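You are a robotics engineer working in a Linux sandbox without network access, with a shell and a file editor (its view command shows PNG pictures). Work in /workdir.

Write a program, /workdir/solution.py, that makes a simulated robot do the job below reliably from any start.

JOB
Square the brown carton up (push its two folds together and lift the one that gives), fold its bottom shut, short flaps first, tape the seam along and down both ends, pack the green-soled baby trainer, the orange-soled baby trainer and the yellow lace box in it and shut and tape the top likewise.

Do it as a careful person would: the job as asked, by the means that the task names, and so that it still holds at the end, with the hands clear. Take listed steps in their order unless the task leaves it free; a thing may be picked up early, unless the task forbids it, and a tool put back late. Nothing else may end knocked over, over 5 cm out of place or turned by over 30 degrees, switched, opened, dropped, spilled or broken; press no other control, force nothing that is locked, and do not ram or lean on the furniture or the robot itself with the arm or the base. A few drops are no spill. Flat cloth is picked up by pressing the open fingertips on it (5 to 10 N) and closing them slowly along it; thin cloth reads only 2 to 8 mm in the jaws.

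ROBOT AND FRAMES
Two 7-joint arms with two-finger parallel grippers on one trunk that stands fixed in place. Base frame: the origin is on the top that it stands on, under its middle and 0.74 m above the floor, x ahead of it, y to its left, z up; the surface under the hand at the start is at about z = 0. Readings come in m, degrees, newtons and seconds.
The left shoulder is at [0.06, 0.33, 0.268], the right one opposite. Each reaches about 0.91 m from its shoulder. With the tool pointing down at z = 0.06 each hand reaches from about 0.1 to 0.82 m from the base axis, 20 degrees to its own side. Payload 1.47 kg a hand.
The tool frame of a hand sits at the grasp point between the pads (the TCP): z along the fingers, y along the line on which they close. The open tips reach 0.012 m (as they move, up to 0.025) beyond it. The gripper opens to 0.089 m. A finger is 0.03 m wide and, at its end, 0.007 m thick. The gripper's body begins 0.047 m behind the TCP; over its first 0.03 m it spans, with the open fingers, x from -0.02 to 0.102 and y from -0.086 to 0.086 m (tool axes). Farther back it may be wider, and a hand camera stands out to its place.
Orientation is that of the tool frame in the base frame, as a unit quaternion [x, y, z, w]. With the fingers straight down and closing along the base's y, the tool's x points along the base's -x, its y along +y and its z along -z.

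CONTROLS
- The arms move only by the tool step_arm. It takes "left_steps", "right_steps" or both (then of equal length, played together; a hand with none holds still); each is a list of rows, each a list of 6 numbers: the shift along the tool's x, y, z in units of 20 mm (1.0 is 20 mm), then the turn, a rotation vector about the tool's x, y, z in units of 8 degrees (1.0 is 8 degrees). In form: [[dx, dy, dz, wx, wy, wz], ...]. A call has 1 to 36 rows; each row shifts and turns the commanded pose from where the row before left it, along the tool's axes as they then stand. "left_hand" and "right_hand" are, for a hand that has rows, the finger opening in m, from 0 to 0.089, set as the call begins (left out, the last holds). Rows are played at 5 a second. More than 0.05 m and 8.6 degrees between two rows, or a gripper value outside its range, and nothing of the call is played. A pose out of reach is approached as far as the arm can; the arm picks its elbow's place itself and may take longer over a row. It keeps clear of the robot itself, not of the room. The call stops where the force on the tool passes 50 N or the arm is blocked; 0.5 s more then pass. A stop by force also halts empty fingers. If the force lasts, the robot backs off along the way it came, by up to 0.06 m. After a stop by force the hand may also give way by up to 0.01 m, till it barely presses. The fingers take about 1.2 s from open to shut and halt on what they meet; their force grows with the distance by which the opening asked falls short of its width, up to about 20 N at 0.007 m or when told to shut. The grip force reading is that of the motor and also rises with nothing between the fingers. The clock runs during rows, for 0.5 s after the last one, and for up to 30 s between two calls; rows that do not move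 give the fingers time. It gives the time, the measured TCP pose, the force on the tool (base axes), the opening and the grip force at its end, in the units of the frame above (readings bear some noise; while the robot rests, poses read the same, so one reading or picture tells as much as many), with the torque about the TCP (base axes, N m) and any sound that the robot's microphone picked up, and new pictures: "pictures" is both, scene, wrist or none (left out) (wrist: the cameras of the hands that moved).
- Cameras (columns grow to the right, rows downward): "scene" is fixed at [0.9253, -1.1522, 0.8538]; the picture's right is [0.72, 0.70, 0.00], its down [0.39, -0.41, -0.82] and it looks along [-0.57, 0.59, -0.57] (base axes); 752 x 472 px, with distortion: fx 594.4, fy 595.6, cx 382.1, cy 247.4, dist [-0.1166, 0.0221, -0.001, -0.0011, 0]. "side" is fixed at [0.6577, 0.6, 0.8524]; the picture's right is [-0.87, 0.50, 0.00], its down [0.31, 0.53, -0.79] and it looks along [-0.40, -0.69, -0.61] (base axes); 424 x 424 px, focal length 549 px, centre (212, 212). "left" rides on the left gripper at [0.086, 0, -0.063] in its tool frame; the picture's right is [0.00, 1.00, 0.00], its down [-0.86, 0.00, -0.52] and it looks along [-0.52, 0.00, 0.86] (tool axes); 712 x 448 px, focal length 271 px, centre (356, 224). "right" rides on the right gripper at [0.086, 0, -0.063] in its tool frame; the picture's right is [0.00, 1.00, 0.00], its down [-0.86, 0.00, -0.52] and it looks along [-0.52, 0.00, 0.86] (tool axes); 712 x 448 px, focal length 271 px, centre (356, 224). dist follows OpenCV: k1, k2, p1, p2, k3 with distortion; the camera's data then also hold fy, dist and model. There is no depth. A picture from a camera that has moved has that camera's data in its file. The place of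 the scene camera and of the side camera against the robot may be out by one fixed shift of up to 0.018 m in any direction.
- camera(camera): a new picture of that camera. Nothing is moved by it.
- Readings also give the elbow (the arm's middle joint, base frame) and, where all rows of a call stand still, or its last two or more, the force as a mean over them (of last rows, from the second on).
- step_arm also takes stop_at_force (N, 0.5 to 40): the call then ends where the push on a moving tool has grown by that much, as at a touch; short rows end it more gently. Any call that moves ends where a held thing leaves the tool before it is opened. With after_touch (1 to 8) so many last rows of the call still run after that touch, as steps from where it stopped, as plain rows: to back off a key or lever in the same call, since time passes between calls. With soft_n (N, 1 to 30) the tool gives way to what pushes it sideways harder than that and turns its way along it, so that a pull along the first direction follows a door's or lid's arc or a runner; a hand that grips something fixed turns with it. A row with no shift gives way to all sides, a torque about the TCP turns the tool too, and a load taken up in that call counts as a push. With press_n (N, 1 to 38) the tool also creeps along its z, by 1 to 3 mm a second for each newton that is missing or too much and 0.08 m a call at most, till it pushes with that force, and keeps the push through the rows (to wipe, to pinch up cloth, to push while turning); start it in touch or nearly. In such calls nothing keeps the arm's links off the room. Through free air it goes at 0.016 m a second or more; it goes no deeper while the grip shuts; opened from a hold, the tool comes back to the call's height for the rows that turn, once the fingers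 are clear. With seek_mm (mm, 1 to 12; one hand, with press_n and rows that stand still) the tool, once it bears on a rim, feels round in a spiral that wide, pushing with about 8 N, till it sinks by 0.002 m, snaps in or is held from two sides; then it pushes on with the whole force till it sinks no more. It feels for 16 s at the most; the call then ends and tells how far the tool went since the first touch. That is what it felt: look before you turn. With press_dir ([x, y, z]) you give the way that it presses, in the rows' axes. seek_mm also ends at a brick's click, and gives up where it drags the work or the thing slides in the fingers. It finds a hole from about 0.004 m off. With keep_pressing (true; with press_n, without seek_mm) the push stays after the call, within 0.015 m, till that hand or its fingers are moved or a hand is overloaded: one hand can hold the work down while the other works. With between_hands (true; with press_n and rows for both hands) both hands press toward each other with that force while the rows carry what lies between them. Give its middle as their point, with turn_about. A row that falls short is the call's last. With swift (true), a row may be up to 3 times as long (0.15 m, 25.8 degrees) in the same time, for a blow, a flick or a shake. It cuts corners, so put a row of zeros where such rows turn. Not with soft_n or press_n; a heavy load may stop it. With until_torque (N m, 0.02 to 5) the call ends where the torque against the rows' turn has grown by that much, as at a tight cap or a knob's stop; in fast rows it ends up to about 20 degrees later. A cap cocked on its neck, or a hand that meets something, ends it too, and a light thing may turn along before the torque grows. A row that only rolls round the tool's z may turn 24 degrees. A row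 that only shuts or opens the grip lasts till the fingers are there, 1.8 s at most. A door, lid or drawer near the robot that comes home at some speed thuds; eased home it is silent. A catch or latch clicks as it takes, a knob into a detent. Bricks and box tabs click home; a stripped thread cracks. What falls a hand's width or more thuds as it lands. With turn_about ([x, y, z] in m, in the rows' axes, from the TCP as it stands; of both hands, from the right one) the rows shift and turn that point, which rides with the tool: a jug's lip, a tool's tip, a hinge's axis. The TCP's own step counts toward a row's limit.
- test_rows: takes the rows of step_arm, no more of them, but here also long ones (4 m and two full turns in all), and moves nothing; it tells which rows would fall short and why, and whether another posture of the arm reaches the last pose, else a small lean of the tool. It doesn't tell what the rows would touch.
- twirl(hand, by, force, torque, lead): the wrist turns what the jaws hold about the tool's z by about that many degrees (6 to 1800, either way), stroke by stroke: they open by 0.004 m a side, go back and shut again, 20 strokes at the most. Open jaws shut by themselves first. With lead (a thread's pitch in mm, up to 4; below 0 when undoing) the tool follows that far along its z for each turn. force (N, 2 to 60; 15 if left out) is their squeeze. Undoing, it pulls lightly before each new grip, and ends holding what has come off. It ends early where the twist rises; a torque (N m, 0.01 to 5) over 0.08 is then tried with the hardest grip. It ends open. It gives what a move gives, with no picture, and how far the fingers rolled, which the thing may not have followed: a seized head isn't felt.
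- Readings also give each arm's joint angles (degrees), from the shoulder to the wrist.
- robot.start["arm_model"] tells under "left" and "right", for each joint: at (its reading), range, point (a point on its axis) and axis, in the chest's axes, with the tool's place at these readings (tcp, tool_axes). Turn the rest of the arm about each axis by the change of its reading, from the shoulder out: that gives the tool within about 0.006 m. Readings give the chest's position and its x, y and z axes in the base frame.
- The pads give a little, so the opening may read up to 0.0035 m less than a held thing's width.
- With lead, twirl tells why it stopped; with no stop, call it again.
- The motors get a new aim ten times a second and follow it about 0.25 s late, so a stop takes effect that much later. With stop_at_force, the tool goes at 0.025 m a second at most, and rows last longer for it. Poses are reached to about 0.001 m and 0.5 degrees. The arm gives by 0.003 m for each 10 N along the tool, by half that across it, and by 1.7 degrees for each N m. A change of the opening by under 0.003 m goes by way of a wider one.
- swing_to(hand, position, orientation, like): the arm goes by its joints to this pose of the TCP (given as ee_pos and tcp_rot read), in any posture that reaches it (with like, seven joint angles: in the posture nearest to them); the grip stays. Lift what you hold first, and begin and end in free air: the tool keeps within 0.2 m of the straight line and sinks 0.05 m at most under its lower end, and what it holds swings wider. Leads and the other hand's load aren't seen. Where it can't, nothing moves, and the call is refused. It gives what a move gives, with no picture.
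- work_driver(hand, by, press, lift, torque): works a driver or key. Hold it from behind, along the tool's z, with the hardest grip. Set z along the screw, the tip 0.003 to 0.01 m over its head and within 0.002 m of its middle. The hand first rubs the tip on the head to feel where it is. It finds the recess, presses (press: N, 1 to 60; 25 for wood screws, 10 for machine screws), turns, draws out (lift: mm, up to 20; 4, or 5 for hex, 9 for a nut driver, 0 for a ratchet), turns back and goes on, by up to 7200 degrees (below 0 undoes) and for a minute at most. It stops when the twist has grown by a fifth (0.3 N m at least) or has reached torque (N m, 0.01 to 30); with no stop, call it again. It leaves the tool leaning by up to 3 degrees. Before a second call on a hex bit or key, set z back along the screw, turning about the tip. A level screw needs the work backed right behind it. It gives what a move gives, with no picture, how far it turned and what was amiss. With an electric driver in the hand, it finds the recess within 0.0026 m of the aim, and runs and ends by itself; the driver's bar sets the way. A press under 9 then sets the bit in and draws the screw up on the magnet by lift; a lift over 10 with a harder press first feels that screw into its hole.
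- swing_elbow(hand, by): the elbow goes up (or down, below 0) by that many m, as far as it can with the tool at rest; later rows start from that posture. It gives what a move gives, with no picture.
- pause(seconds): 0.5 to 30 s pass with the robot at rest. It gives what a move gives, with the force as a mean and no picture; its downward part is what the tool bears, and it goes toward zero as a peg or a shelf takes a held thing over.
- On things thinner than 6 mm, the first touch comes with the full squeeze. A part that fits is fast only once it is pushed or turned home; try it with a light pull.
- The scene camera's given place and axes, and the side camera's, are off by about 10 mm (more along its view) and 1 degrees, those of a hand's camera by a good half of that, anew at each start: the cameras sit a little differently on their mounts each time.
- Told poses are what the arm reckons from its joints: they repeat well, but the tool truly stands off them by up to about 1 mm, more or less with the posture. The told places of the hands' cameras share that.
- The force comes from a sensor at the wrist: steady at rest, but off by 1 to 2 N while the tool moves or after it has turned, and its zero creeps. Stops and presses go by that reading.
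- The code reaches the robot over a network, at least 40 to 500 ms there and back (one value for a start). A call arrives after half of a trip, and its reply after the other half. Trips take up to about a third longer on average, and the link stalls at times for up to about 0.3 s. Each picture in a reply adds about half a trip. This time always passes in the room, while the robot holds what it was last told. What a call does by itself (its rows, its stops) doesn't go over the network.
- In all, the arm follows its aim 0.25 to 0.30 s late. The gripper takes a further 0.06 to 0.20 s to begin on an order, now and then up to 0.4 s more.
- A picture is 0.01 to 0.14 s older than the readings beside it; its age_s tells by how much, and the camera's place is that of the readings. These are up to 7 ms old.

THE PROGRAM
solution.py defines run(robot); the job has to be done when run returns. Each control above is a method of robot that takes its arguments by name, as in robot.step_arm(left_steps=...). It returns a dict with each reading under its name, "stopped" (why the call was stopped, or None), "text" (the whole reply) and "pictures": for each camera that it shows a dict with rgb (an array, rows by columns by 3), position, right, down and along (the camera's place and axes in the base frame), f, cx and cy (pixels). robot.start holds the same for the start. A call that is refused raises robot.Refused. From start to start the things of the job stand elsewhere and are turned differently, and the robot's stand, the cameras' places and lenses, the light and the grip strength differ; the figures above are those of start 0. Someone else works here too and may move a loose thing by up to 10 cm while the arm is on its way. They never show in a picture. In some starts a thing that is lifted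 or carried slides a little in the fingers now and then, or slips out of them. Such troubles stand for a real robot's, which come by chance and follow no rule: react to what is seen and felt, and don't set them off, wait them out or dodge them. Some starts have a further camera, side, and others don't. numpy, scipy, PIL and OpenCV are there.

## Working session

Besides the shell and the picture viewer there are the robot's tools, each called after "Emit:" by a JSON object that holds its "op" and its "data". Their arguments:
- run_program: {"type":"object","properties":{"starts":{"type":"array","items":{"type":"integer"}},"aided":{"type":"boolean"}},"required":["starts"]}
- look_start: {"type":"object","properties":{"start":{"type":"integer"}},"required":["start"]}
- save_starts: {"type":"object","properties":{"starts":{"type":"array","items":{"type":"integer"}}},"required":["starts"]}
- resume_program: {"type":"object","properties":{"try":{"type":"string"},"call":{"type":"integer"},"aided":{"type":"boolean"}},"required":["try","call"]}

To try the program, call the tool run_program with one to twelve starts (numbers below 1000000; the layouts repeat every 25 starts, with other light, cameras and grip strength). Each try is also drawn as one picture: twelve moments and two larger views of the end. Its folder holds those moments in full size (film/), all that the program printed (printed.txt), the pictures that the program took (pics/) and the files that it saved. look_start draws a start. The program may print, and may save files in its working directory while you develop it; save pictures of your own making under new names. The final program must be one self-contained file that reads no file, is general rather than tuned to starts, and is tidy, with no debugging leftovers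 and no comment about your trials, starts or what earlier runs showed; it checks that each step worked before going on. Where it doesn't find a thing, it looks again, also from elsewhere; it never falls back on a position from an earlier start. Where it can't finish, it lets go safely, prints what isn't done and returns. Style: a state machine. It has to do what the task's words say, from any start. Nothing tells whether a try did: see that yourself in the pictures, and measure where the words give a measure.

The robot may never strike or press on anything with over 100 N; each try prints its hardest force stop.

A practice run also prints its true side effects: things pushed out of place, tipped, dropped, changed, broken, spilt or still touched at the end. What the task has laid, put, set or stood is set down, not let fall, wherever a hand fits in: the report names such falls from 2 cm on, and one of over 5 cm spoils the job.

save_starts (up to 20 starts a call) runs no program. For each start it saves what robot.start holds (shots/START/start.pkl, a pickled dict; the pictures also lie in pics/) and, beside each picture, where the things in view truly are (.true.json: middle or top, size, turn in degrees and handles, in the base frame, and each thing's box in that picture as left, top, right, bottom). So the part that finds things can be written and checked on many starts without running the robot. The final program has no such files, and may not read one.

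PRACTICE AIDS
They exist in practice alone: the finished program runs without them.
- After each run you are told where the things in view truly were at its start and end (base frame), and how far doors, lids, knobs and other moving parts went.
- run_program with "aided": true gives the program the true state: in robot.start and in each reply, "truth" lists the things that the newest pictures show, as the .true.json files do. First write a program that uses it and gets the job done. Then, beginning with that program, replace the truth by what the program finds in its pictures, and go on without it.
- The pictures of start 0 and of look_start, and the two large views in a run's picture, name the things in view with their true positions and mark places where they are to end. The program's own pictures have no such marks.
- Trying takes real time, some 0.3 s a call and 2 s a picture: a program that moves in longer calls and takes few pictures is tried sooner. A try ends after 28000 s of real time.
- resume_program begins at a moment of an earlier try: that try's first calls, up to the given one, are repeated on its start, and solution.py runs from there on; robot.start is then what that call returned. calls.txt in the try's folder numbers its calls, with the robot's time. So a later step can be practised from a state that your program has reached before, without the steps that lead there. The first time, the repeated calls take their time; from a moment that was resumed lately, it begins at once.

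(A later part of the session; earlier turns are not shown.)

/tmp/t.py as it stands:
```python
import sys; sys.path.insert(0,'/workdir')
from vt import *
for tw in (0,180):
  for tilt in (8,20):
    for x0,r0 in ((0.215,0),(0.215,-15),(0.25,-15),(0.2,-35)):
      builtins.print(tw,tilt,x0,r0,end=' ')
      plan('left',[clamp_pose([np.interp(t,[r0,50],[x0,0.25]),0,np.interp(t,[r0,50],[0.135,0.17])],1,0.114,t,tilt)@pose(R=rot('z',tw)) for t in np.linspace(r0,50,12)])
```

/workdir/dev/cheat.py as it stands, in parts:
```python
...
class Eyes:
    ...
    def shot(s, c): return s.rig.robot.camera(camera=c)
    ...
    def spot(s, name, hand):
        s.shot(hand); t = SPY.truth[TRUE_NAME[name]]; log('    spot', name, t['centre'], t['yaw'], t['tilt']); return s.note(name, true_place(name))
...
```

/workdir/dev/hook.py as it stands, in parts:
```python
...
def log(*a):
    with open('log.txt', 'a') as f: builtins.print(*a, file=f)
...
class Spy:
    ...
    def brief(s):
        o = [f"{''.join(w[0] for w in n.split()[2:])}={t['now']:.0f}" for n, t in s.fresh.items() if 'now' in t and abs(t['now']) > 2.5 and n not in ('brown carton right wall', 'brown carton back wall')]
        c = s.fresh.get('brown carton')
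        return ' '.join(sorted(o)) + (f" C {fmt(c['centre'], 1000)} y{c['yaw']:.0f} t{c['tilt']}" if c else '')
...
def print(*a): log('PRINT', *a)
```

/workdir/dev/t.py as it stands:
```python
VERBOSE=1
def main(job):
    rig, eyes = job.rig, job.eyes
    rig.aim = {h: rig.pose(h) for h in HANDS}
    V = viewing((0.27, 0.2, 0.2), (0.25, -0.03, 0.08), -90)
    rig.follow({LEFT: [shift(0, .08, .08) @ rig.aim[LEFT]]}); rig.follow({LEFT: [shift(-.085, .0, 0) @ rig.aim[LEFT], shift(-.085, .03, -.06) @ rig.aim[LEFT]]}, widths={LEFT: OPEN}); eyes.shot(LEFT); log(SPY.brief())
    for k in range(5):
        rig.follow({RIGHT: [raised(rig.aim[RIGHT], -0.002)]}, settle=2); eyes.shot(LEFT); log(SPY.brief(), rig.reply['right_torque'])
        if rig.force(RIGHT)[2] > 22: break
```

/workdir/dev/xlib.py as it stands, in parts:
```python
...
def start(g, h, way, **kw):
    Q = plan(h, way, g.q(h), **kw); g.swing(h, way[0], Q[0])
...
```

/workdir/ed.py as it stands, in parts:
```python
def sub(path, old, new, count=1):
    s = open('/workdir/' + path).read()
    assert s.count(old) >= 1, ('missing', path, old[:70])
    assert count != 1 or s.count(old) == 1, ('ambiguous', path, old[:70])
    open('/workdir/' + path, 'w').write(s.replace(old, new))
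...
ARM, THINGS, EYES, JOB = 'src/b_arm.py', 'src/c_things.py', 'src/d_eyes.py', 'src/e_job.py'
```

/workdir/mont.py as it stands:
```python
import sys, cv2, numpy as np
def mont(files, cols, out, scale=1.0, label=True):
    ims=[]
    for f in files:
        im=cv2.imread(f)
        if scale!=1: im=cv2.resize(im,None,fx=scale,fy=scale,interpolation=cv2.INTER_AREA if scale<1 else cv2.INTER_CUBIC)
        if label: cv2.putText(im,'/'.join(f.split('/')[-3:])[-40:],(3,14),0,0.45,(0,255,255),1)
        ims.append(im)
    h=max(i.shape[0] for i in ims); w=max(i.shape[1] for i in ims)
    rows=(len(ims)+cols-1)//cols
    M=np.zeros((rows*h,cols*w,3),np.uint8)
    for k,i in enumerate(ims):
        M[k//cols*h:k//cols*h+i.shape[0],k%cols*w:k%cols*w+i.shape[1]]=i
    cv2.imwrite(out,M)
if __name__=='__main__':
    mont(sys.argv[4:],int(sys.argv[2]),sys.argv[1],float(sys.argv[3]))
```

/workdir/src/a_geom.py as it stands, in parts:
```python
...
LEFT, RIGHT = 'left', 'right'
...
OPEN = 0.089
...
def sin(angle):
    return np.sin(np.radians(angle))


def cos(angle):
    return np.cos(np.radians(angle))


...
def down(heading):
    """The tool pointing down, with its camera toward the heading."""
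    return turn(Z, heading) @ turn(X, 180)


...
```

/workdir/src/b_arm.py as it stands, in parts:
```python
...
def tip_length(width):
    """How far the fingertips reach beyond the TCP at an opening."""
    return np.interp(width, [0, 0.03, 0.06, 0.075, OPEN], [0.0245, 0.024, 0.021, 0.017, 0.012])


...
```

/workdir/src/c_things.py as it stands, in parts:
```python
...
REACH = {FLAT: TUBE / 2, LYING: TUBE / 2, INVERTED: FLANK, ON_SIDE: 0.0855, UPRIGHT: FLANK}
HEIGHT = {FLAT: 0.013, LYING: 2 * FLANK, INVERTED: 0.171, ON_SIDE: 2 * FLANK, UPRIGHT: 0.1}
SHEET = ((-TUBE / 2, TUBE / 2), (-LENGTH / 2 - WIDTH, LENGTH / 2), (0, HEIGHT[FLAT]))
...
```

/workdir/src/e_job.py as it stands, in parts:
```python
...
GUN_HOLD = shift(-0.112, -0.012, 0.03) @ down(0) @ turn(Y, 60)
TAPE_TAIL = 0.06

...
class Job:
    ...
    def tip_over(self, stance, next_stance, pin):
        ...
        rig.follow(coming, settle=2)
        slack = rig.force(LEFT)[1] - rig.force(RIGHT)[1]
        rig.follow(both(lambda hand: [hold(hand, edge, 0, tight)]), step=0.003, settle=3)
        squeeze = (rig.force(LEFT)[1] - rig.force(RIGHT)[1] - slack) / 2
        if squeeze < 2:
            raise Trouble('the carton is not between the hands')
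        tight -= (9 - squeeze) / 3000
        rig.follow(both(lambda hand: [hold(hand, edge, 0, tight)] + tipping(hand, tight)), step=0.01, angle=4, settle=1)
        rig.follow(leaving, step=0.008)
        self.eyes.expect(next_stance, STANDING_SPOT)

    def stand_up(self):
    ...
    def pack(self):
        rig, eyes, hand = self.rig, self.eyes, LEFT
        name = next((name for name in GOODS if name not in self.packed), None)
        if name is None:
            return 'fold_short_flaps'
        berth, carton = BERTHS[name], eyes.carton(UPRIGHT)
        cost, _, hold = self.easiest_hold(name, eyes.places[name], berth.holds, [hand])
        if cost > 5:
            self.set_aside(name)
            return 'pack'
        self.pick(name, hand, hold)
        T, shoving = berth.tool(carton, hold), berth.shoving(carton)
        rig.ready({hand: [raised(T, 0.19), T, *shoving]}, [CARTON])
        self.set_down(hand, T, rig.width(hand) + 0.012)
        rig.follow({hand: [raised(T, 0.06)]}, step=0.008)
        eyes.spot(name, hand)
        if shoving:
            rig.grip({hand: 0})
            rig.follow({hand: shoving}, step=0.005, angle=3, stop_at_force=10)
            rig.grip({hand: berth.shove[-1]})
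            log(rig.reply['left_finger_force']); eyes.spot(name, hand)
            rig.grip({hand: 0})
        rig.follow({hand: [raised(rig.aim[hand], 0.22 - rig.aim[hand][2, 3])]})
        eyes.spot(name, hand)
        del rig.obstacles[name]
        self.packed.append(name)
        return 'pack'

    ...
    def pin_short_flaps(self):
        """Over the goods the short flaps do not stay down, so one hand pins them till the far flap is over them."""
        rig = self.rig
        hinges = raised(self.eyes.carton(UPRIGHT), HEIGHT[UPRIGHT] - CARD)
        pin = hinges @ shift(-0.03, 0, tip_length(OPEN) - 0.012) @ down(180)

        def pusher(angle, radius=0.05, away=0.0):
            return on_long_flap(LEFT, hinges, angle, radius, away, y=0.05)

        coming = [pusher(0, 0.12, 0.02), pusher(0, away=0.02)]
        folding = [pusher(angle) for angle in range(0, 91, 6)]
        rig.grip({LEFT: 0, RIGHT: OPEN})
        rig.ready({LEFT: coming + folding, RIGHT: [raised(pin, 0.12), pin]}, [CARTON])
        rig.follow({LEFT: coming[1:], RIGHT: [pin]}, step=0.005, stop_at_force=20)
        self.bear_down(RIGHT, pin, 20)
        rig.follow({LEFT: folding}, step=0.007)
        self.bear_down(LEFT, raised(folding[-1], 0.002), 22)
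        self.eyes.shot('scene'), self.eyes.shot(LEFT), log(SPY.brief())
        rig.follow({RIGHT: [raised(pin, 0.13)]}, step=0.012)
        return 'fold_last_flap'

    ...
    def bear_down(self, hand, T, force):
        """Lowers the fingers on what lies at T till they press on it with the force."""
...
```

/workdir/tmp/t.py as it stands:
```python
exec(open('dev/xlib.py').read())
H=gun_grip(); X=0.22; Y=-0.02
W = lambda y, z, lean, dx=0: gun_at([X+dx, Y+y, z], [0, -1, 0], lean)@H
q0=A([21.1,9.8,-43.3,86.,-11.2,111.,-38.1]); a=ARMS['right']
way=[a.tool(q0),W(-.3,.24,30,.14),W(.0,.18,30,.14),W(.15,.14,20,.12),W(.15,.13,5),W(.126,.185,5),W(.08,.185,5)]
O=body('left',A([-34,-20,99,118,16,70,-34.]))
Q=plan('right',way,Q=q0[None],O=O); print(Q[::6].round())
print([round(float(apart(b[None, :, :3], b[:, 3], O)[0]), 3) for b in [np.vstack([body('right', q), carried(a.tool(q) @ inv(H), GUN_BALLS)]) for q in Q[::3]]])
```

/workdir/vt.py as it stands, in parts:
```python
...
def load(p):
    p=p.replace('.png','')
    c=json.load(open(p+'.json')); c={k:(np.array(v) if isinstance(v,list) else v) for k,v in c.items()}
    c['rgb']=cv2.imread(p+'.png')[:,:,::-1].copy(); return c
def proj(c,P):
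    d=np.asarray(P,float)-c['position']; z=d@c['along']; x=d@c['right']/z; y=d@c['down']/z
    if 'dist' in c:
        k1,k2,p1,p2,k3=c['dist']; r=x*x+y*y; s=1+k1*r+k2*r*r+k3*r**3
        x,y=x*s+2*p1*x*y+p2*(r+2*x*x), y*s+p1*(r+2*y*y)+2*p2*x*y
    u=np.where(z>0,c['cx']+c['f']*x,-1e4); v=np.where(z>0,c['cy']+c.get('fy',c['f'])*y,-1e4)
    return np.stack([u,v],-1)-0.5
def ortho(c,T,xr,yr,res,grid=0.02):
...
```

Emit:
{"op": "resume_program", "data": {"try": "052_start9", "call": 436, "aided": true}}

```text
start 9: the program ran to its end; ended at 980 s after 13 calls; force stops 0; side effects: pk carton left top is still touched; pk carton right top is still touched; picture: runs/054_start9/film.png
truly, at the start (base frame, m): brown carton middle [0.239, -0.058, 0.002], turned -88.0 degrees; green-soled baby trainer middle [0.224, 0.294, 0.029], turned -66.0 degrees; brown carton inside top [0.199, -0.059, 0.079], turned -88.0 degrees; orange-soled baby trainer middle [0.247, 0.154, 0.029], turned 67.0 degrees; yellow lace box middle [0.06, 0.138, 0.013], turned -124.0 degrees; leaflet middle [0.474, -0.144, 0.133], turned -93.0 degrees; notebook middle [0.501, 0.295, 0.007], turned -10.0 degrees; brown carton back top flap middle [0.327, -0.206, 0.011], turned to 0.0 degrees (shut 90.0, open 0.0); brown carton front top flap middle [0.322, -0.056, 0.002], turned to 0.0 degrees (shut 90.0, open 0.0); brown carton left top flap middle [0.318, -0.021, 0.008], turned to 0.0 degrees (shut 90.0, open 0.0); brown carton right top flap middle [0.324, -0.241, 0.004], turned to -0.0 degrees (shut 90.0, open 0.0); brown carton back wall middle [0.243, -0.208, 0.011], turned to 178.0 degrees (shut 90.0, open 0.0); brown carton left wall middle [0.238, -0.023,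 0.008], turned to 2.0 degrees (shut 90.0, open 0.0); brown carton right wall middle [0.244, -0.243, 0.004], turned to 2.0 degrees (shut 90.0, open 0.0); brown carton back bottom flap middle [0.159, -0.21, 0.011], turned to 0.0 degrees (shut 90.0, open 0.0); brown carton front bottom flap middle [0.155, -0.061, 0.002], turned to 0.0 degrees (shut 90.0, open 0.0)
truly, at the end (base frame, m): brown carton middle [0.351, -0.037, 0.047], turned -93.0 degrees; green-soled baby trainer middle [0.279, -0.066, 0.036], turned 178.0 degrees; orange-soled baby trainer middle [0.228, -0.002, 0.036], turned 177.0 degrees; yellow lace box middle [0.332, 0.022, 0.02], turned -93.0 degrees; brown carton back wall middle [0.197, -0.037, 0.047], turned to 92.6 degrees (shut 90.0, open 0.0); brown carton left top flap middle [0.279, 0.038, 0.077], turned to 108.6 degrees (shut 90.0, open 0.0); brown carton back top flap middle [0.198, -0.037, 0.131], turned to 0.3 degrees (shut 90.0, open 0.0); brown carton right top flap middle [0.269, -0.113, 0.075], turned to 111.7 degrees (shut 90.0, open 0.0); brown carton front bottom flap middle [0.313, -0.036, 0.002], turned to 90.0 degrees (shut 90.0, open 0.0); brown carton left bottom flap middle [0.279, 0.036, 0.005], turned to 89.7 degrees (shut 90.0, open 0.0); brown carton right bottom flap middle [0.269, -0.111, 0.005], turned to 89.7 degrees (shut 90.0, open 0.0); brown carton left wall middle [0.279, 0.075, 0.047], turned to 87.4 degrees (shut 90.0, open 0.0); brown carton front top flap middle [0.352, -0.037, 0.131], turned to -1.4 degrees (shut 90.0, open 0.0); brown carton right wall middle [0.269, -0.149, 0.047], turned to 87.4 degrees (shut 90.0, open 0.0); leaflet middle [0.474, -0.144, 0.133], turned -93.0 degrees; notebook middle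 [0.501, 0.295, 0.007], turned -10.0 degrees
truly, parts that move: brown carton back top flap turns from 90 (shut) to 0 (open) degrees: 0 at the start, 0 to 0.3 on the way, 0.3 at the end; brown carton front top flap turns from 90 (shut) to 0 (open) degrees: 0 at the start, -1.4 to 0 on the way, -1.4 at the end; brown carton left top flap turns from 90 (shut) to 0 (open) degrees: 0 at the start, 0 to 108.6 on the way, 108.6 at the end; brown carton right top flap turns from 90 (shut) to 0 (open) degrees: -0 at the start, -0 to 111.7 on the way, 111.7 at the end; brown carton back wall turns from 90 (shut) to 0 (open) degrees: 178 at the start, 92.6 to 178 on the way, 92.6 at the end; brown carton left wall turns from 90 (shut) to 0 (open) degrees: 2 at the start, 2 to 87.4 on the way, 87.4 at the end; brown carton right wall turns from 90 (shut) to 0 (open) degrees: 2 at the start, 2 to 87.4 on the way, 87.4 at the end; brown carton back bottom flap turns from 90 (shut) to 0 (open) degrees: 0 at the start, 0 to 0 on the way, 0 at the end
```

```bash
cd /workdir && N=14 W=150 ./lg; P=runs/054_start9; python3 mont.py tmp/m.png 2 1 $(ls $P/pics/*left.png | head -1) $(ls $P/pics/*left.png | tail -1)
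```

```text
# runs/054_start9
  414 st l 386,114,252 F 0,1,0 w0 | 
  415 st l 301,144,192 F 0,0,0 w89 | 
fbf=90 lbf=90 ltf=108 lw=87 rbf=90 rtf=104 C 351,-37,47 y-93 t90
  417 st r 245,-31,77 F 0,3,7 w91 | 
fbf=90 lbf=90 ltf=108 lw=87 rbf=90 rtf=106 C 351,-37,47 y-93 t90 [0.19, -0.03, 0.0]
  419 st r 245,-30,76 F -1,3,10 w90 | 
fbf=90 lbf=90 ltf=108 lw=87 rbf=90 rtf=107 C 351,-37,47 y-93 t90 [0.24, -0.01, 0.0]
  421 st r 246,-30,75 F -1,4,11 w90 | 
fbf=90 lbf=90 ltf=108 lw=87 rbf=90 rtf=109 C 351,-37,47 y-93 t90 [0.25, -0.04, 0.02]
  423 st r 246,-29,74 F -2,3,13 w89 | 
fbf=90 lbf=90 ltf=108 lw=87 rbf=90 rtf=110 C 351,-37,47 y-93 t90 [0.45, -0.03, -0.02]
  425 st r 246,-29,73 F -3,4,15 w88 | 
fbf=90 lbf=90 ltf=109 lw=87 rbf=90 rtf=112 C 351,-37,47 y-93 t90 [0.47, -0.01, 0.0]
```

View /workdir/tmp/m.png

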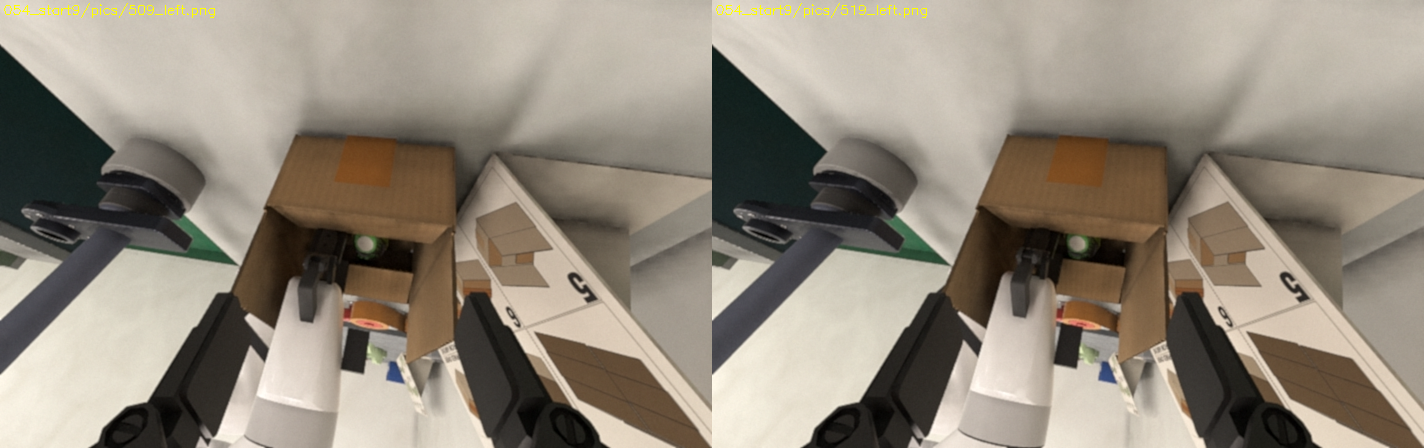

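```bash
cd /workdir && python3 - <<'EOF'
from ed import *
sub(JOB, "tip_length(OPEN) - 0.012) @ down(180)", "tip_length(OPEN) - 0.028) @ down(180)"); sub(JOB, "bear_down(RIGHT, pin, 20)", "bear_down(RIGHT, pin, 12)")
EOF
echo "MAX_STEPS=30; VERBOSE=1" > dev/t.py; ./mk cheat t mem
```

```text
(no output)
```

Emit:
{"op": "resume_program", "data": {"try": "052_start9", "call": 413, "aided": true}}

```text
start 9: the program ran to its end; ended at 1212 s after 136 calls; force stops 0; side effects: none; picture: runs/055_start9/film.png
truly, at the start (base frame, m): brown carton middle [0.239, -0.058, 0.002], turned -88.0 degrees; green-soled baby trainer middle [0.224, 0.294, 0.029], turned -66.0 degrees; brown carton inside top [0.199, -0.059, 0.079], turned -88.0 degrees; orange-soled baby trainer middle [0.247, 0.154, 0.029], turned 67.0 degrees; yellow lace box middle [0.06, 0.138, 0.013], turned -124.0 degrees; leaflet middle [0.474, -0.144, 0.133], turned -93.0 degrees; notebook middle [0.501, 0.295, 0.007], turned -10.0 degrees; brown carton back top flap middle [0.327, -0.206, 0.011], turned to 0.0 degrees (shut 90.0, open 0.0); brown carton front top flap middle [0.322, -0.056, 0.002], turned to 0.0 degrees (shut 90.0, open 0.0); brown carton left top flap middle [0.318, -0.021, 0.008], turned to 0.0 degrees (shut 90.0, open 0.0); brown carton right top flap middle [0.324, -0.241, 0.004], turned to -0.0 degrees (shut 90.0, open 0.0); brown carton back wall middle [0.243, -0.208, 0.011], turned to 178.0 degrees (shut 90.0, open 0.0); brown carton left wall middle [0.238, -0.023, 0.008], turned to 2.0 degrees (shut 90.0, open 0.0); brown carton right wall middle [0.244, -0.243, 0.004], turned to 2.0 degrees (shut 90.0, open 0.0); brown carton back bottom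 flap middle [0.159, -0.21, 0.011], turned to 0.0 degrees (shut 90.0, open 0.0); brown carton front bottom flap middle [0.155, -0.061, 0.002], turned to 0.0 degrees (shut 90.0, open 0.0)
truly, at the end (base frame, m): brown carton middle [0.352, -0.036, 0.047], turned -91.0 degrees; green-soled baby trainer middle [0.281, -0.066, 0.036], turned 180.0 degrees; orange-soled baby trainer middle [0.228, -0.003, 0.036], turned 178.0 degrees; yellow lace box middle [0.331, 0.023, 0.02], turned -91.0 degrees; brown carton right top flap middle [0.272, -0.111, 0.089], turned to 90.0 degrees (shut 90.0, open 0.0); brown carton back top flap middle [0.237, -0.04, 0.093], turned to 90.2 degrees (shut 90.0, open 0.0); brown carton front top flap middle [0.314, -0.035, 0.093], turned to 90.3 degrees (shut 90.0, open 0.0); red tape gun middle [0.241, -0.54, 0.029], turned 12.0 degrees; brown carton left top flap middle [0.278, 0.036, 0.089], turned to 90.0 degrees (shut 90.0, open 0.0); brown carton right wall middle [0.273, -0.149, 0.047], turned to 87.7 degrees (shut 90.0, open 0.0); brown carton back wall middle [0.198, -0.039, 0.047], turned to 92.3 degrees (shut 90.0, open 0.0); brown carton right bottom flap middle [0.272, -0.111, 0.005], turned to 89.7 degrees (shut 90.0, open 0.0); brown carton left wall middle [0.277, 0.074, 0.047], turned to 87.7 degrees (shut 90.0, open 0.0); brown carton back bottom flap middle [0.237, -0.04, 0.002], turned to 90.0 degrees (shut 90.0, open 0.0); brown carton front bottom flap middle [0.314, -0.035, 0.002], turned to 90.0 degrees (shut 90.0, open 0.0); leaflet middle [0.474, -0.144, 0.133], turned -93.0 degrees
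truly, parts that move: brown carton back top flap turns from 90 (shut) to 0 (open) degrees: 0 at the start, 0 to 90.3 on the way, 90.2 at the end; brown carton front top flap turns from 90 (shut) to 0 (open) degrees: 0 at the start, -1.5 to 90.8 on the way, 90.3 at the end; brown carton left top flap turns from 90 (shut) to 0 (open) degrees: 0 at the start, 0 to 108.6 on the way, 90 at the end; brown carton right top flap turns from 90 (shut) to 0 (open) degrees: -0 at the start, -0 to 111.6 on the way, 90 at the end; brown carton back wall turns from 90 (shut) to 0 (open) degrees: 178 at the start, 92.3 to 178 on the way, 92.3 at the end; brown carton left wall turns from 90 (shut) to 0 (open) degrees: 2 at the start, 2 to 87.7 on the way, 87.7 at the end; brown carton right wall turns from 90 (shut) to 0 (open) degrees: 2 at the start, 2 to 87.7 on the way, 87.7 at the end; brown carton back bottom flap turns from 90 (shut) to 0 (open) degrees: 0 at the start, 0 to 90.1 on the way, 90 at the end
```

```bash
cd /workdir && N=90 W=150 ./lg '^==|EXC|off|carton|plan|heard|reach|spot|^[a-z0-9]|F -?[0-9]+,-?[0-9]+,-?[0-9][0-9]|touch'
```

```text
# runs/055_start9
== pin_short_flaps t=922 call 413
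    carton upright 274,-36 -2.6 bbf=90 fbf=90 lbf=90 ltf=54 lw=87 rbf=90 rtf=53 C 351,-36,47 y-93 t90
    plan pin_short_flaps 8.6 mut 29 | l 45,-10,-15,129,30,59,105 o/r 113,46 lim 31 | r 71,-22,-12,143,-5,59,-115 o/r 107,76 lim 28
  430 st r 245,-30,75 F -1,3,10 w90 | 
  431 st r 245,-30,74 F -1,3,11 w90 | 
  432 st r 246,-30,74 F -1,4,13 w90 | 
  438 st l 312,36,123 F -2,2,10 w0 | 
  439 st l 312,36,122 F -4,3,16 w0 | 
  440 st l 312,36,122 F -6,4,20 w0 | 
  441 st l 312,36,122 F -7,5,23 w0 | 
bbf=90 fbf=90 ftf=91 lbf=90 ltf=109 lw=87 rtf=112 C 349,-37,47 y-92 t90
== fold_last_flap t=981 call 444
bbf=90 btf=82 fbf=90 ftf=90 lbf=90 ltf=90 lw=87 rtf=90 C 353,-37,47 y-91 t90
== take_gun t=1006 call 455
    carton upright 276,-39 -1.0 bbf=90 btf=44 fbf=90 ftf=53 lbf=90 ltf=89 lw=87 rbf=90 rtf=89 C 353,-37,47 y-91 t90
    spot tape gun [0.241, -0.539, 0.029] 13.0 0
== hold_flaps t=1038 call 470
  475 sw r 400,-257,486 F -1,-0,-4 w22 |  off 4,4,-9,71,26,132,10 got 12,4,-17,71,26,133,10 from 12,-9,-18,86,2,133,-0
  479 st l 276,-101,118 F 2,-0,11 w90 | 
  480 st l 277,-101,116 F 1,-1,11 w90 | 
  481 st l 277,-101,114 F 2,-1,11 w90 | 
  482 st l 277,-100,113 F 2,0,12 w90 | 
  483 st l 277,-100,112 F 1,1,16 w91 | 
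  484 st l 277,-100,112 F 1,2,19 w91 | 
  485 st l 277,-101,112 F 0,3,23 w91 | 
  486 st l 276,-101,112 F 0,4,28 w91 | 
== tape_first_end t=1074 call 486
  494 st r 279,84,294 F -1,4,-4 w22 |  heard: rip
  495 st r 279,84,310 F -1,4,-5 w22 |  heard: rip, snap, rip
  496 st r 280,84,325 F -0,4,-5 w22 |  heard: rip
  497 st r 280,84,342 F -0,4,-4 w22 |  heard: rip
  504 st r 279,84,362 F 0,-0,-4 w22 |  heard: rip
  506 st r 279,59,362 F -0,1,5 w22 |  heard: rip
== tape_seam t=1114 call 507
  518 st r 278,28,362 F -0,1,3 w22 |  heard: rip, rip
  519 st r 278,-14,363 F 0,0,3 w22 |  heard: rip
  520 st r 277,-55,362 F -0,1,3 w22 |  heard: rip, rip
  521 st r 277,-96,361 F -1,1,3 w22 |  heard: rip
  522 st r 275,-136,359 F -0,1,1 w22 |  heard: rip, rip
  523 st r 274,-177,355 F 0,1,4 w22 |  heard: rip
  524 st r 274,-217,351 F -0,0,4 w22 |  heard: rip
== tape_last_end t=1162 call 526
  531 st l 277,-74,114 F -2,3,11 w89 | 
  532 st l 277,-74,114 F -2,4,16 w89 | 
  537 st r 270,-390,196 F 1,-4,-3 w22 |  heard: rip
  538 st r 270,-390,181 F 1,-3,-4 w22 |  heard: rip
  539 st r 271,-389,165 F 1,-4,-4 w22 |  heard: rip, snap, rip
  540 st r 271,-390,150 F 1,-4,-4 w22 |  heard: rip
  542 st r 268,-490,187 F 0,2,-4 w22 |  heard: snap
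== put_gun_back t=1195 call 543
  544 sw r 329,-523,315 F 1,0,-4 w22 |  off -10,6,-24,98,-3,117,-60 got -16,6,-18,98,-3,117,-60 from -27,22,-22,112,14,116,-74
```

View /workdir/runs/055_start9/film.png

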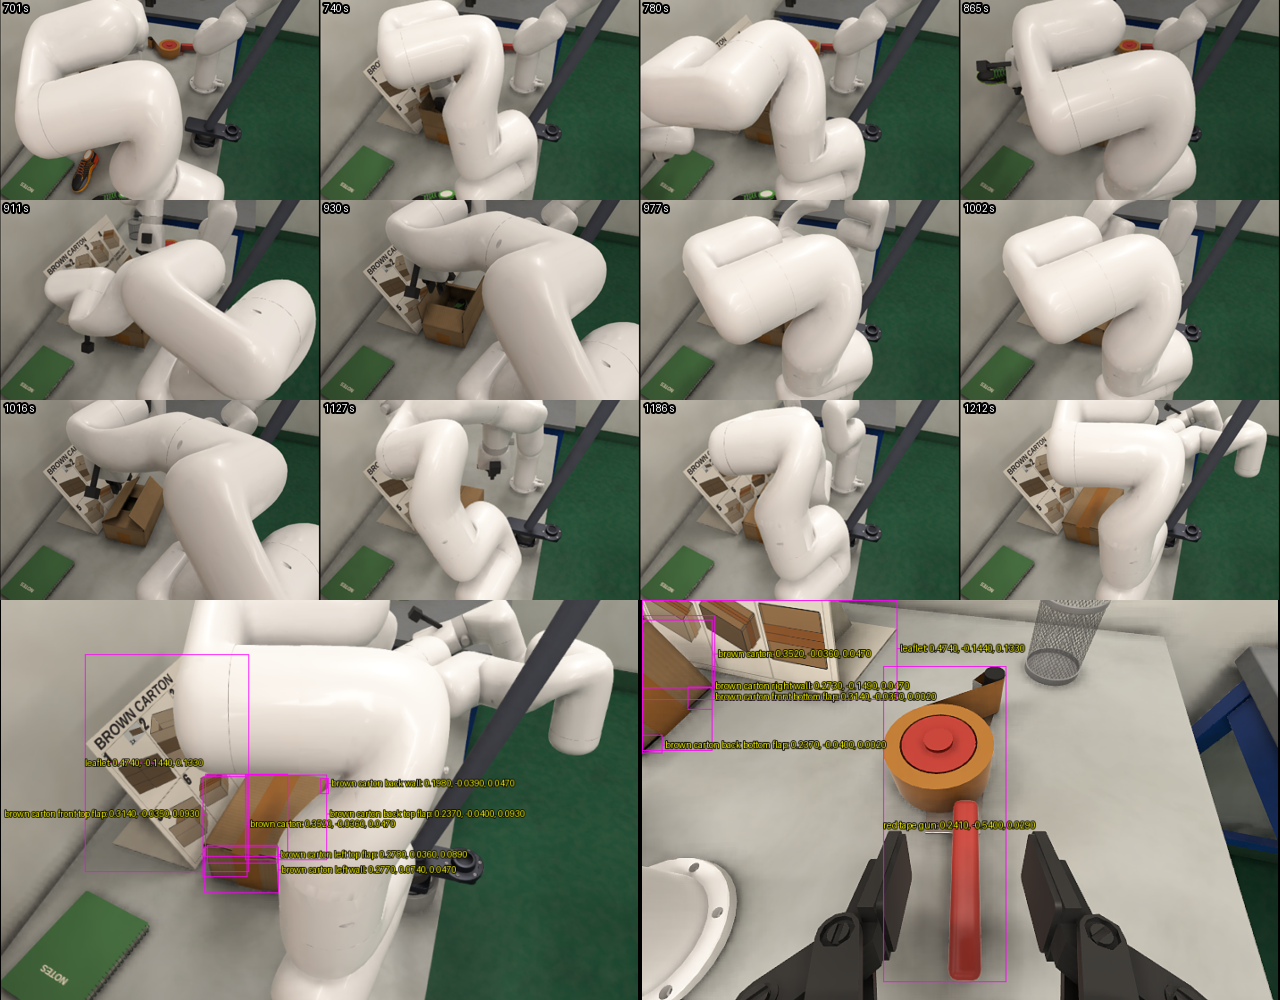

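```bash
cd /workdir && cat vt.py zoom.py; R=046 N=100 ./lg 'heard' | cut -c1-100;  R=047 N=100 ./lg 'heard' | cut -c1-100 | tail -6
```

```text
import json, numpy as np, cv2, glob
exec(open('/workdir/dev/xlib.py').read())
def load(p):
    p=p.replace('.png','')
    c=json.load(open(p+'.json')); c={k:(np.array(v) if isinstance(v,list) else v) for k,v in c.items()}
    c['rgb']=cv2.imread(p+'.png')[:,:,::-1].copy(); return c
def proj(c,P):
    d=np.asarray(P,float)-c['position']; z=d@c['along']; x=d@c['right']/z; y=d@c['down']/z
    if 'dist' in c:
        k1,k2,p1,p2,k3=c['dist']; r=x*x+y*y; s=1+k1*r+k2*r*r+k3*r**3
        x,y=x*s+2*p1*x*y+p2*(r+2*x*x), y*s+p1*(r+2*y*y)+2*p2*x*y
    u=np.where(z>0,c['cx']+c['f']*x,-1e4); v=np.where(z>0,c['cy']+c.get('fy',c['f'])*y,-1e4)
    return np.stack([u,v],-1)-0.5
def ortho(c,T,xr,yr,res,grid=0.02):
    xs=np.arange(xr[0],xr[1],res); ys=np.arange(yr[1],yr[0],-res)
    X,Y=np.meshgrid(xs,ys); P=T[:3,3]+X[...,None]*T[:3,0]+Y[...,None]*T[:3,1]
    uv=proj(c,P).astype(np.float32)
    im=cv2.remap(c['rgb'],uv[...,0],uv[...,1],cv2.INTER_CUBIC)[:,:,::-1].copy()
    if grid:
        gx=np.arange(np.ceil(xr[0]/grid),xr[1]/grid)*grid; gy=np.arange(np.ceil(yr[0]/grid),yr[1]/grid)*grid
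        for x in gx:
            u=int(round((x-xr[0])/res)); cv2.putText(im,f'{x*1000:.0f}',(u-10,10),0,0.35,(255,0,0),1)
            for y in gy:
                v=int(round((yr[1]-y)/res)); cv2.drawMarker(im,(u,v),(255,255,0),cv2.MARKER_CROSS,5,1)
        for y in gy:
            v=int(round((yr[1]-y)/res)); cv2.putText(im,f'{y*1000:.0f}',(0,v+4),0,0.35,(255,0,0),1)
    return im
def ray(c,u,v):
    return unit(c['along']+(u+0.5-c['cx'])/c['f']*c['right']+(v+0.5-c['cy'])/c.get('fy',c['f'])*c['down'])
def hit(c,u,v,z=0):
    r=ray(c,u,v); return c['position']+r*(z-c['position'][2])/r[2]
def tri(obs):
    M=np.zeros((3,3)); b=np.zeros(3)
    for c,u,v in obs:
        r=ray(c,u,v); N=np.eye(3)-np.outer(r,r); M+=N; b+=N@c['position']
    return np.linalg.solve(M,b)
def draw_caps(im,c,caps,col=(0,0,255),sc=1):
    m=np.zeros(im.shape[:2],np.uint8)
    for a,b,r in caps:
        for s in np.linspace(0,1,12):
            p=a*(1-s)+b*s; d=unit(p-c['position']); R=axes(d,[0.3,0.2,1])
            if (p-c['position'])@c['along']<0.05: continue
            t=np.linspace(0,6.28,24); P=p+r*(np.outer(np.cos(t),R[:,0])+np.outer(np.sin(t),R[:,1]))
            cv2.fillConvexPoly(m,(proj(c,P)*sc).astype(np.int32),1)
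    cs,_=cv2.findContours(m,cv2.RETR_LIST,cv2.CHAIN_APPROX_NONE); cv2.drawContours(im,cs,-1,col,1)
S0=pickle.load(open('/workdir/shots/9/start.pkl','rb'))
KIN={h:Kin(S0['arm_model'][h],A(S0['chest position'])) for h in ('left','right')}
import sys,cv2,glob,numpy as np
d=sorted(glob.glob('runs/*'))[-1]
x0,y0,x1,y1,s=map(float,sys.argv[1:6]); out=[]
for n in sys.argv[6:]:
    for f in sorted(glob.glob(n if '/' in n else f'{d}/pics/{n}*.png')):
        im=cv2.resize(cv2.imread(f)[int(y0):int(y1),int(x0):int(x1)],None,fx=s,fy=s,interpolation=cv2.INTER_CUBIC); cv2.putText(im,f.split('/')[-1],(2,12),0,0.45,(0,255,255),1); out.append(im)
c=max(1,min(len(out),1500//out[0].shape[1]))
while len(out)%c: out.append(out[0]*0)
cv2.imwrite('tmp/m.png',np.vstack([np.hstack(out[i:i+c]) for i in range(0,len(out),c)]))
# runs/046_start9
  187 st r 266,88,384 F -0,5,-5 w22 |  heard: rip
  188 st r 265,88,398 F 0,5,-5 w22 |  heard: rip
  189 st r 265,88,413 F -0,4,-5 w22 |  heard: rip
  195 st r 264,86,437 F -1,1,2 w22 |  heard: rip
  199 st r 267,61,437 F -0,2,4 w22 |  heard: rip
  214 st r 282,-174,430 F 0,1,0 w22 |  heard: rip
  215 st r 285,-214,426 F -0,2,2 w22 |  heard: rip
  226 st r 296,-387,269 F 1,-3,-4 w22 |  heard: rip
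  228 st r 296,-387,253 F 1,-3,-4 w22 |  heard: rip
  229 st r 297,-387,238 F 1,-3,-4 w22 |  heard: rip
  232 st r 302,-487,260 F 1,1,-4 w22 |  heard: snap
```

```bash
cd /workdir && python3 - <<'EOF'
exec(open('vt.py').read())
from scipy.spatial.transform import Rotation as Ro
best=[]
T=np.eye(4); R=Ro.from_euler('z',-3,degrees=True).as_matrix(); s,c=np.sin(np.radians(26.8)),np.cos(np.radians(26.8))
T[:3,0]=R@[0,-1,0]; T[:3,1]=R@[s,0,c]; T[:3,2]=np.cross(T[:3,0],T[:3,1]); T[:3,3]=np.array([0.474,-0.144,0])+R@[-0.0965,0,0]
for f in glob.glob('runs/0[345]*_start9/pics/*t.png'):
    c=json.load(open(f[:-4]+'.json')); c={k:(np.array(v) if isinstance(v,list) else v) for k,v in c.items()}
    P=np.array([T[:3,3]+a*T[:3,0]+b*T[:3,1] for a,b in ((-.2,0),(.2,0),(.2,.29),(-.2,.29))]); uv=proj(c,P)
    if (uv>-20).all() and (uv<[730,330]).all(): best.append((cv2.contourArea(uv.astype(np.float32)),f))
best.sort(reverse=True); print(best[:3])
cv2.imwrite('tmp/m.png',ortho(load(best[0][1]),T,(-.22,.22),(0,.3),0.0004,0))
EOF
```

```text
[]Traceback (most recent call last):
  File "<stdin>", line 11, in <module>
IndexError: list index out of range
```

View /workdir/tmp/m.png

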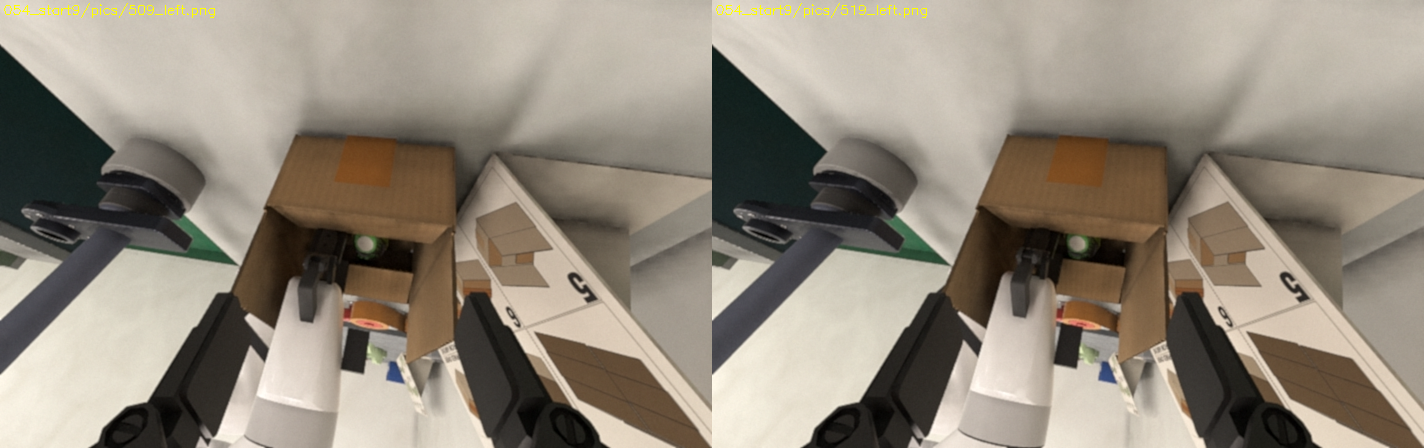

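```bash
cd /workdir && ls runs/034_start15/pics/*.png | tr '\n' ' '; python3 mont.py tmp/m.png 3 0.66 runs/034_start15/pics/*{left,right}.png
```

```text
runs/034_start15/pics/000_left.png runs/034_start15/pics/000_right.png runs/034_start15/pics/000_scene.png runs/034_start15/pics/000_side.png runs/034_start15/pics/005_left.png runs/034_start15/pics/007_left.png runs/034_start15/pics/010_left.png runs/034_start15/pics/012_left.png runs/034_start15/pics/016_right.png runs/034_start15/pics/020_right.png runs/034_start15/pics/024_right.png runs/034_start15/pics/026_right.png 
```

View /workdir/tmp/m.png

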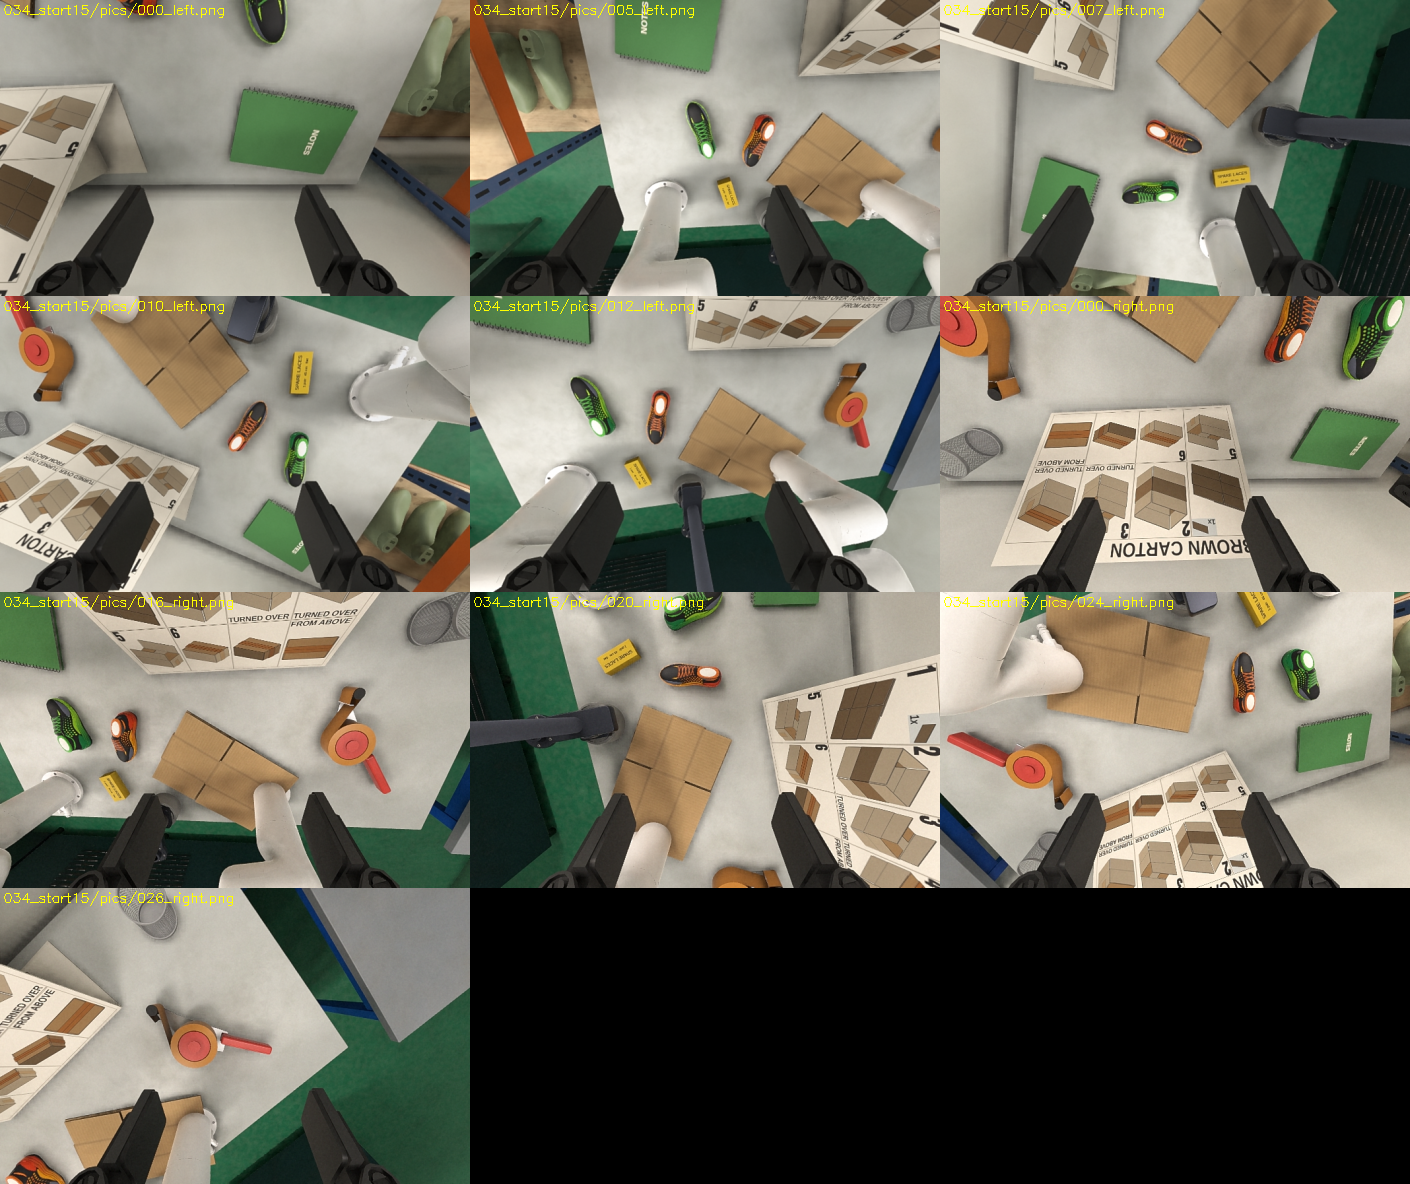

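```bash
cd /workdir && python3 zoom.py 150 0 530 130 3.6 runs/034_start15/pics/016_right.png
```

```text
(no output)
```

View /workdir/tmp/m.png

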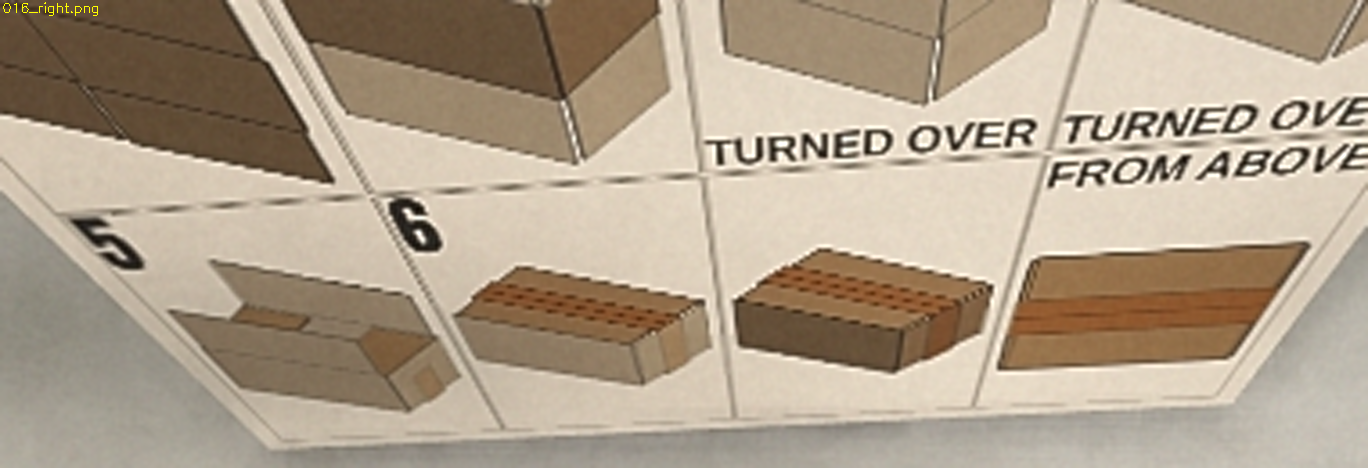

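```bash
cd /workdir
python3 - <<'EOF'
from ed import *
sub(THINGS, "UPRIGHT: 0.1}", "UPRIGHT: 0.096}"); sub(JOB, "tip_length(OPEN) - 0.028)", "tip_length(OPEN) - 0.028)"); sub(JOB, "TAPE_TAIL = 0.06", "TAPE_TAIL = 0.056")
sub(JOB, "        self.eyes.shot('scene'), self.eyes.shot(LEFT), log(SPY.brief())\n", "", 2)
sub(JOB, "            log(rig.reply['left_finger_force']); eyes.spot(name, hand)\n", "")
sub(JOB, "step=0.008)\n        eyes.spot(name, hand)\n", "step=0.008)\n")
EOF
ls runs/034_start15 runs/034_start15/pics | head -30 | tr '\n' ' '; cat runs/034_start15/pics/005_left.json; echo; head -c 600 runs/034_start15/calls.txt; python3 - <<'EOF'
import pickle
s=pickle.load(open('/workdir/shots/9/start.pkl','rb')); print({k:(v if k!='rgb' else v.shape) for k,v in s['pictures']['left'].items()}); print(s['left_ee_pos'], s['left_tcp_rot'])
EOF
```

```text
runs/034_start15: calls.txt film film.png log.txt pics printed.txt solution.py truth.json  runs/034_start15/pics: 000_left.json 000_left.png 000_right.json 000_right.png 000_scene.json 000_scene.png 000_side.json 000_side.png 005_left.json 005_left.png 007_left.json 007_left.png 010_left.json 010_left.png 012_left.json 012_left.png 016_right.json 016_right.png 020_right.json {"position": [0.4002, 0.2496, 0.4609], "right": [-0.0016, -0.9981, 0.0625], "down": [-0.9317, 0.0242, 0.3624], "along": [-0.3632, -0.0576, -0.9299], "f": 271.2, "cx": 356.0, "cy": 224.0, "age_s": 0.031}
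1 2.4 s swing_to
2 4.8 s swing_to
3 9.0 s swing_to
4 9.3 s camera
5 12.0 s swing_to
6 12.3 s camera
7 14.7 s swing_to
8 15.1 s camera
9 19.6 s swing_to
10 19.9 s camera
11 22.6 s swing_to
12 23.9 s swing_to
13 24.2 s camera
14 26.3 s swing_to
15 28.1 s swing_to
16 28.5 s camera
17 30.4 s swing_to
18 32.0 s swing_to
19 32.4 s camera
20 36.3 s swing_to
21 36.6 s camera
{'position': array([0.3527, 0.305 , 0.3443]), 'right': array([-6.e-04,  1.e+00, -2.e-04]), 'down': array([8.554e-01, 6.000e-04, 5.180e-01]), 'along': array([ 5.180e-01,  1.000e-04, -8.554e-01]), 'f': 271.2, 'cx': 356.0, 'cy': 224.0, 'age_s': 0.086, 'rgb': (448, 712, 3)}
[0.4387, 0.3053, 0.2802] [-0.001, 1.0, 0.0, 0.001]
```

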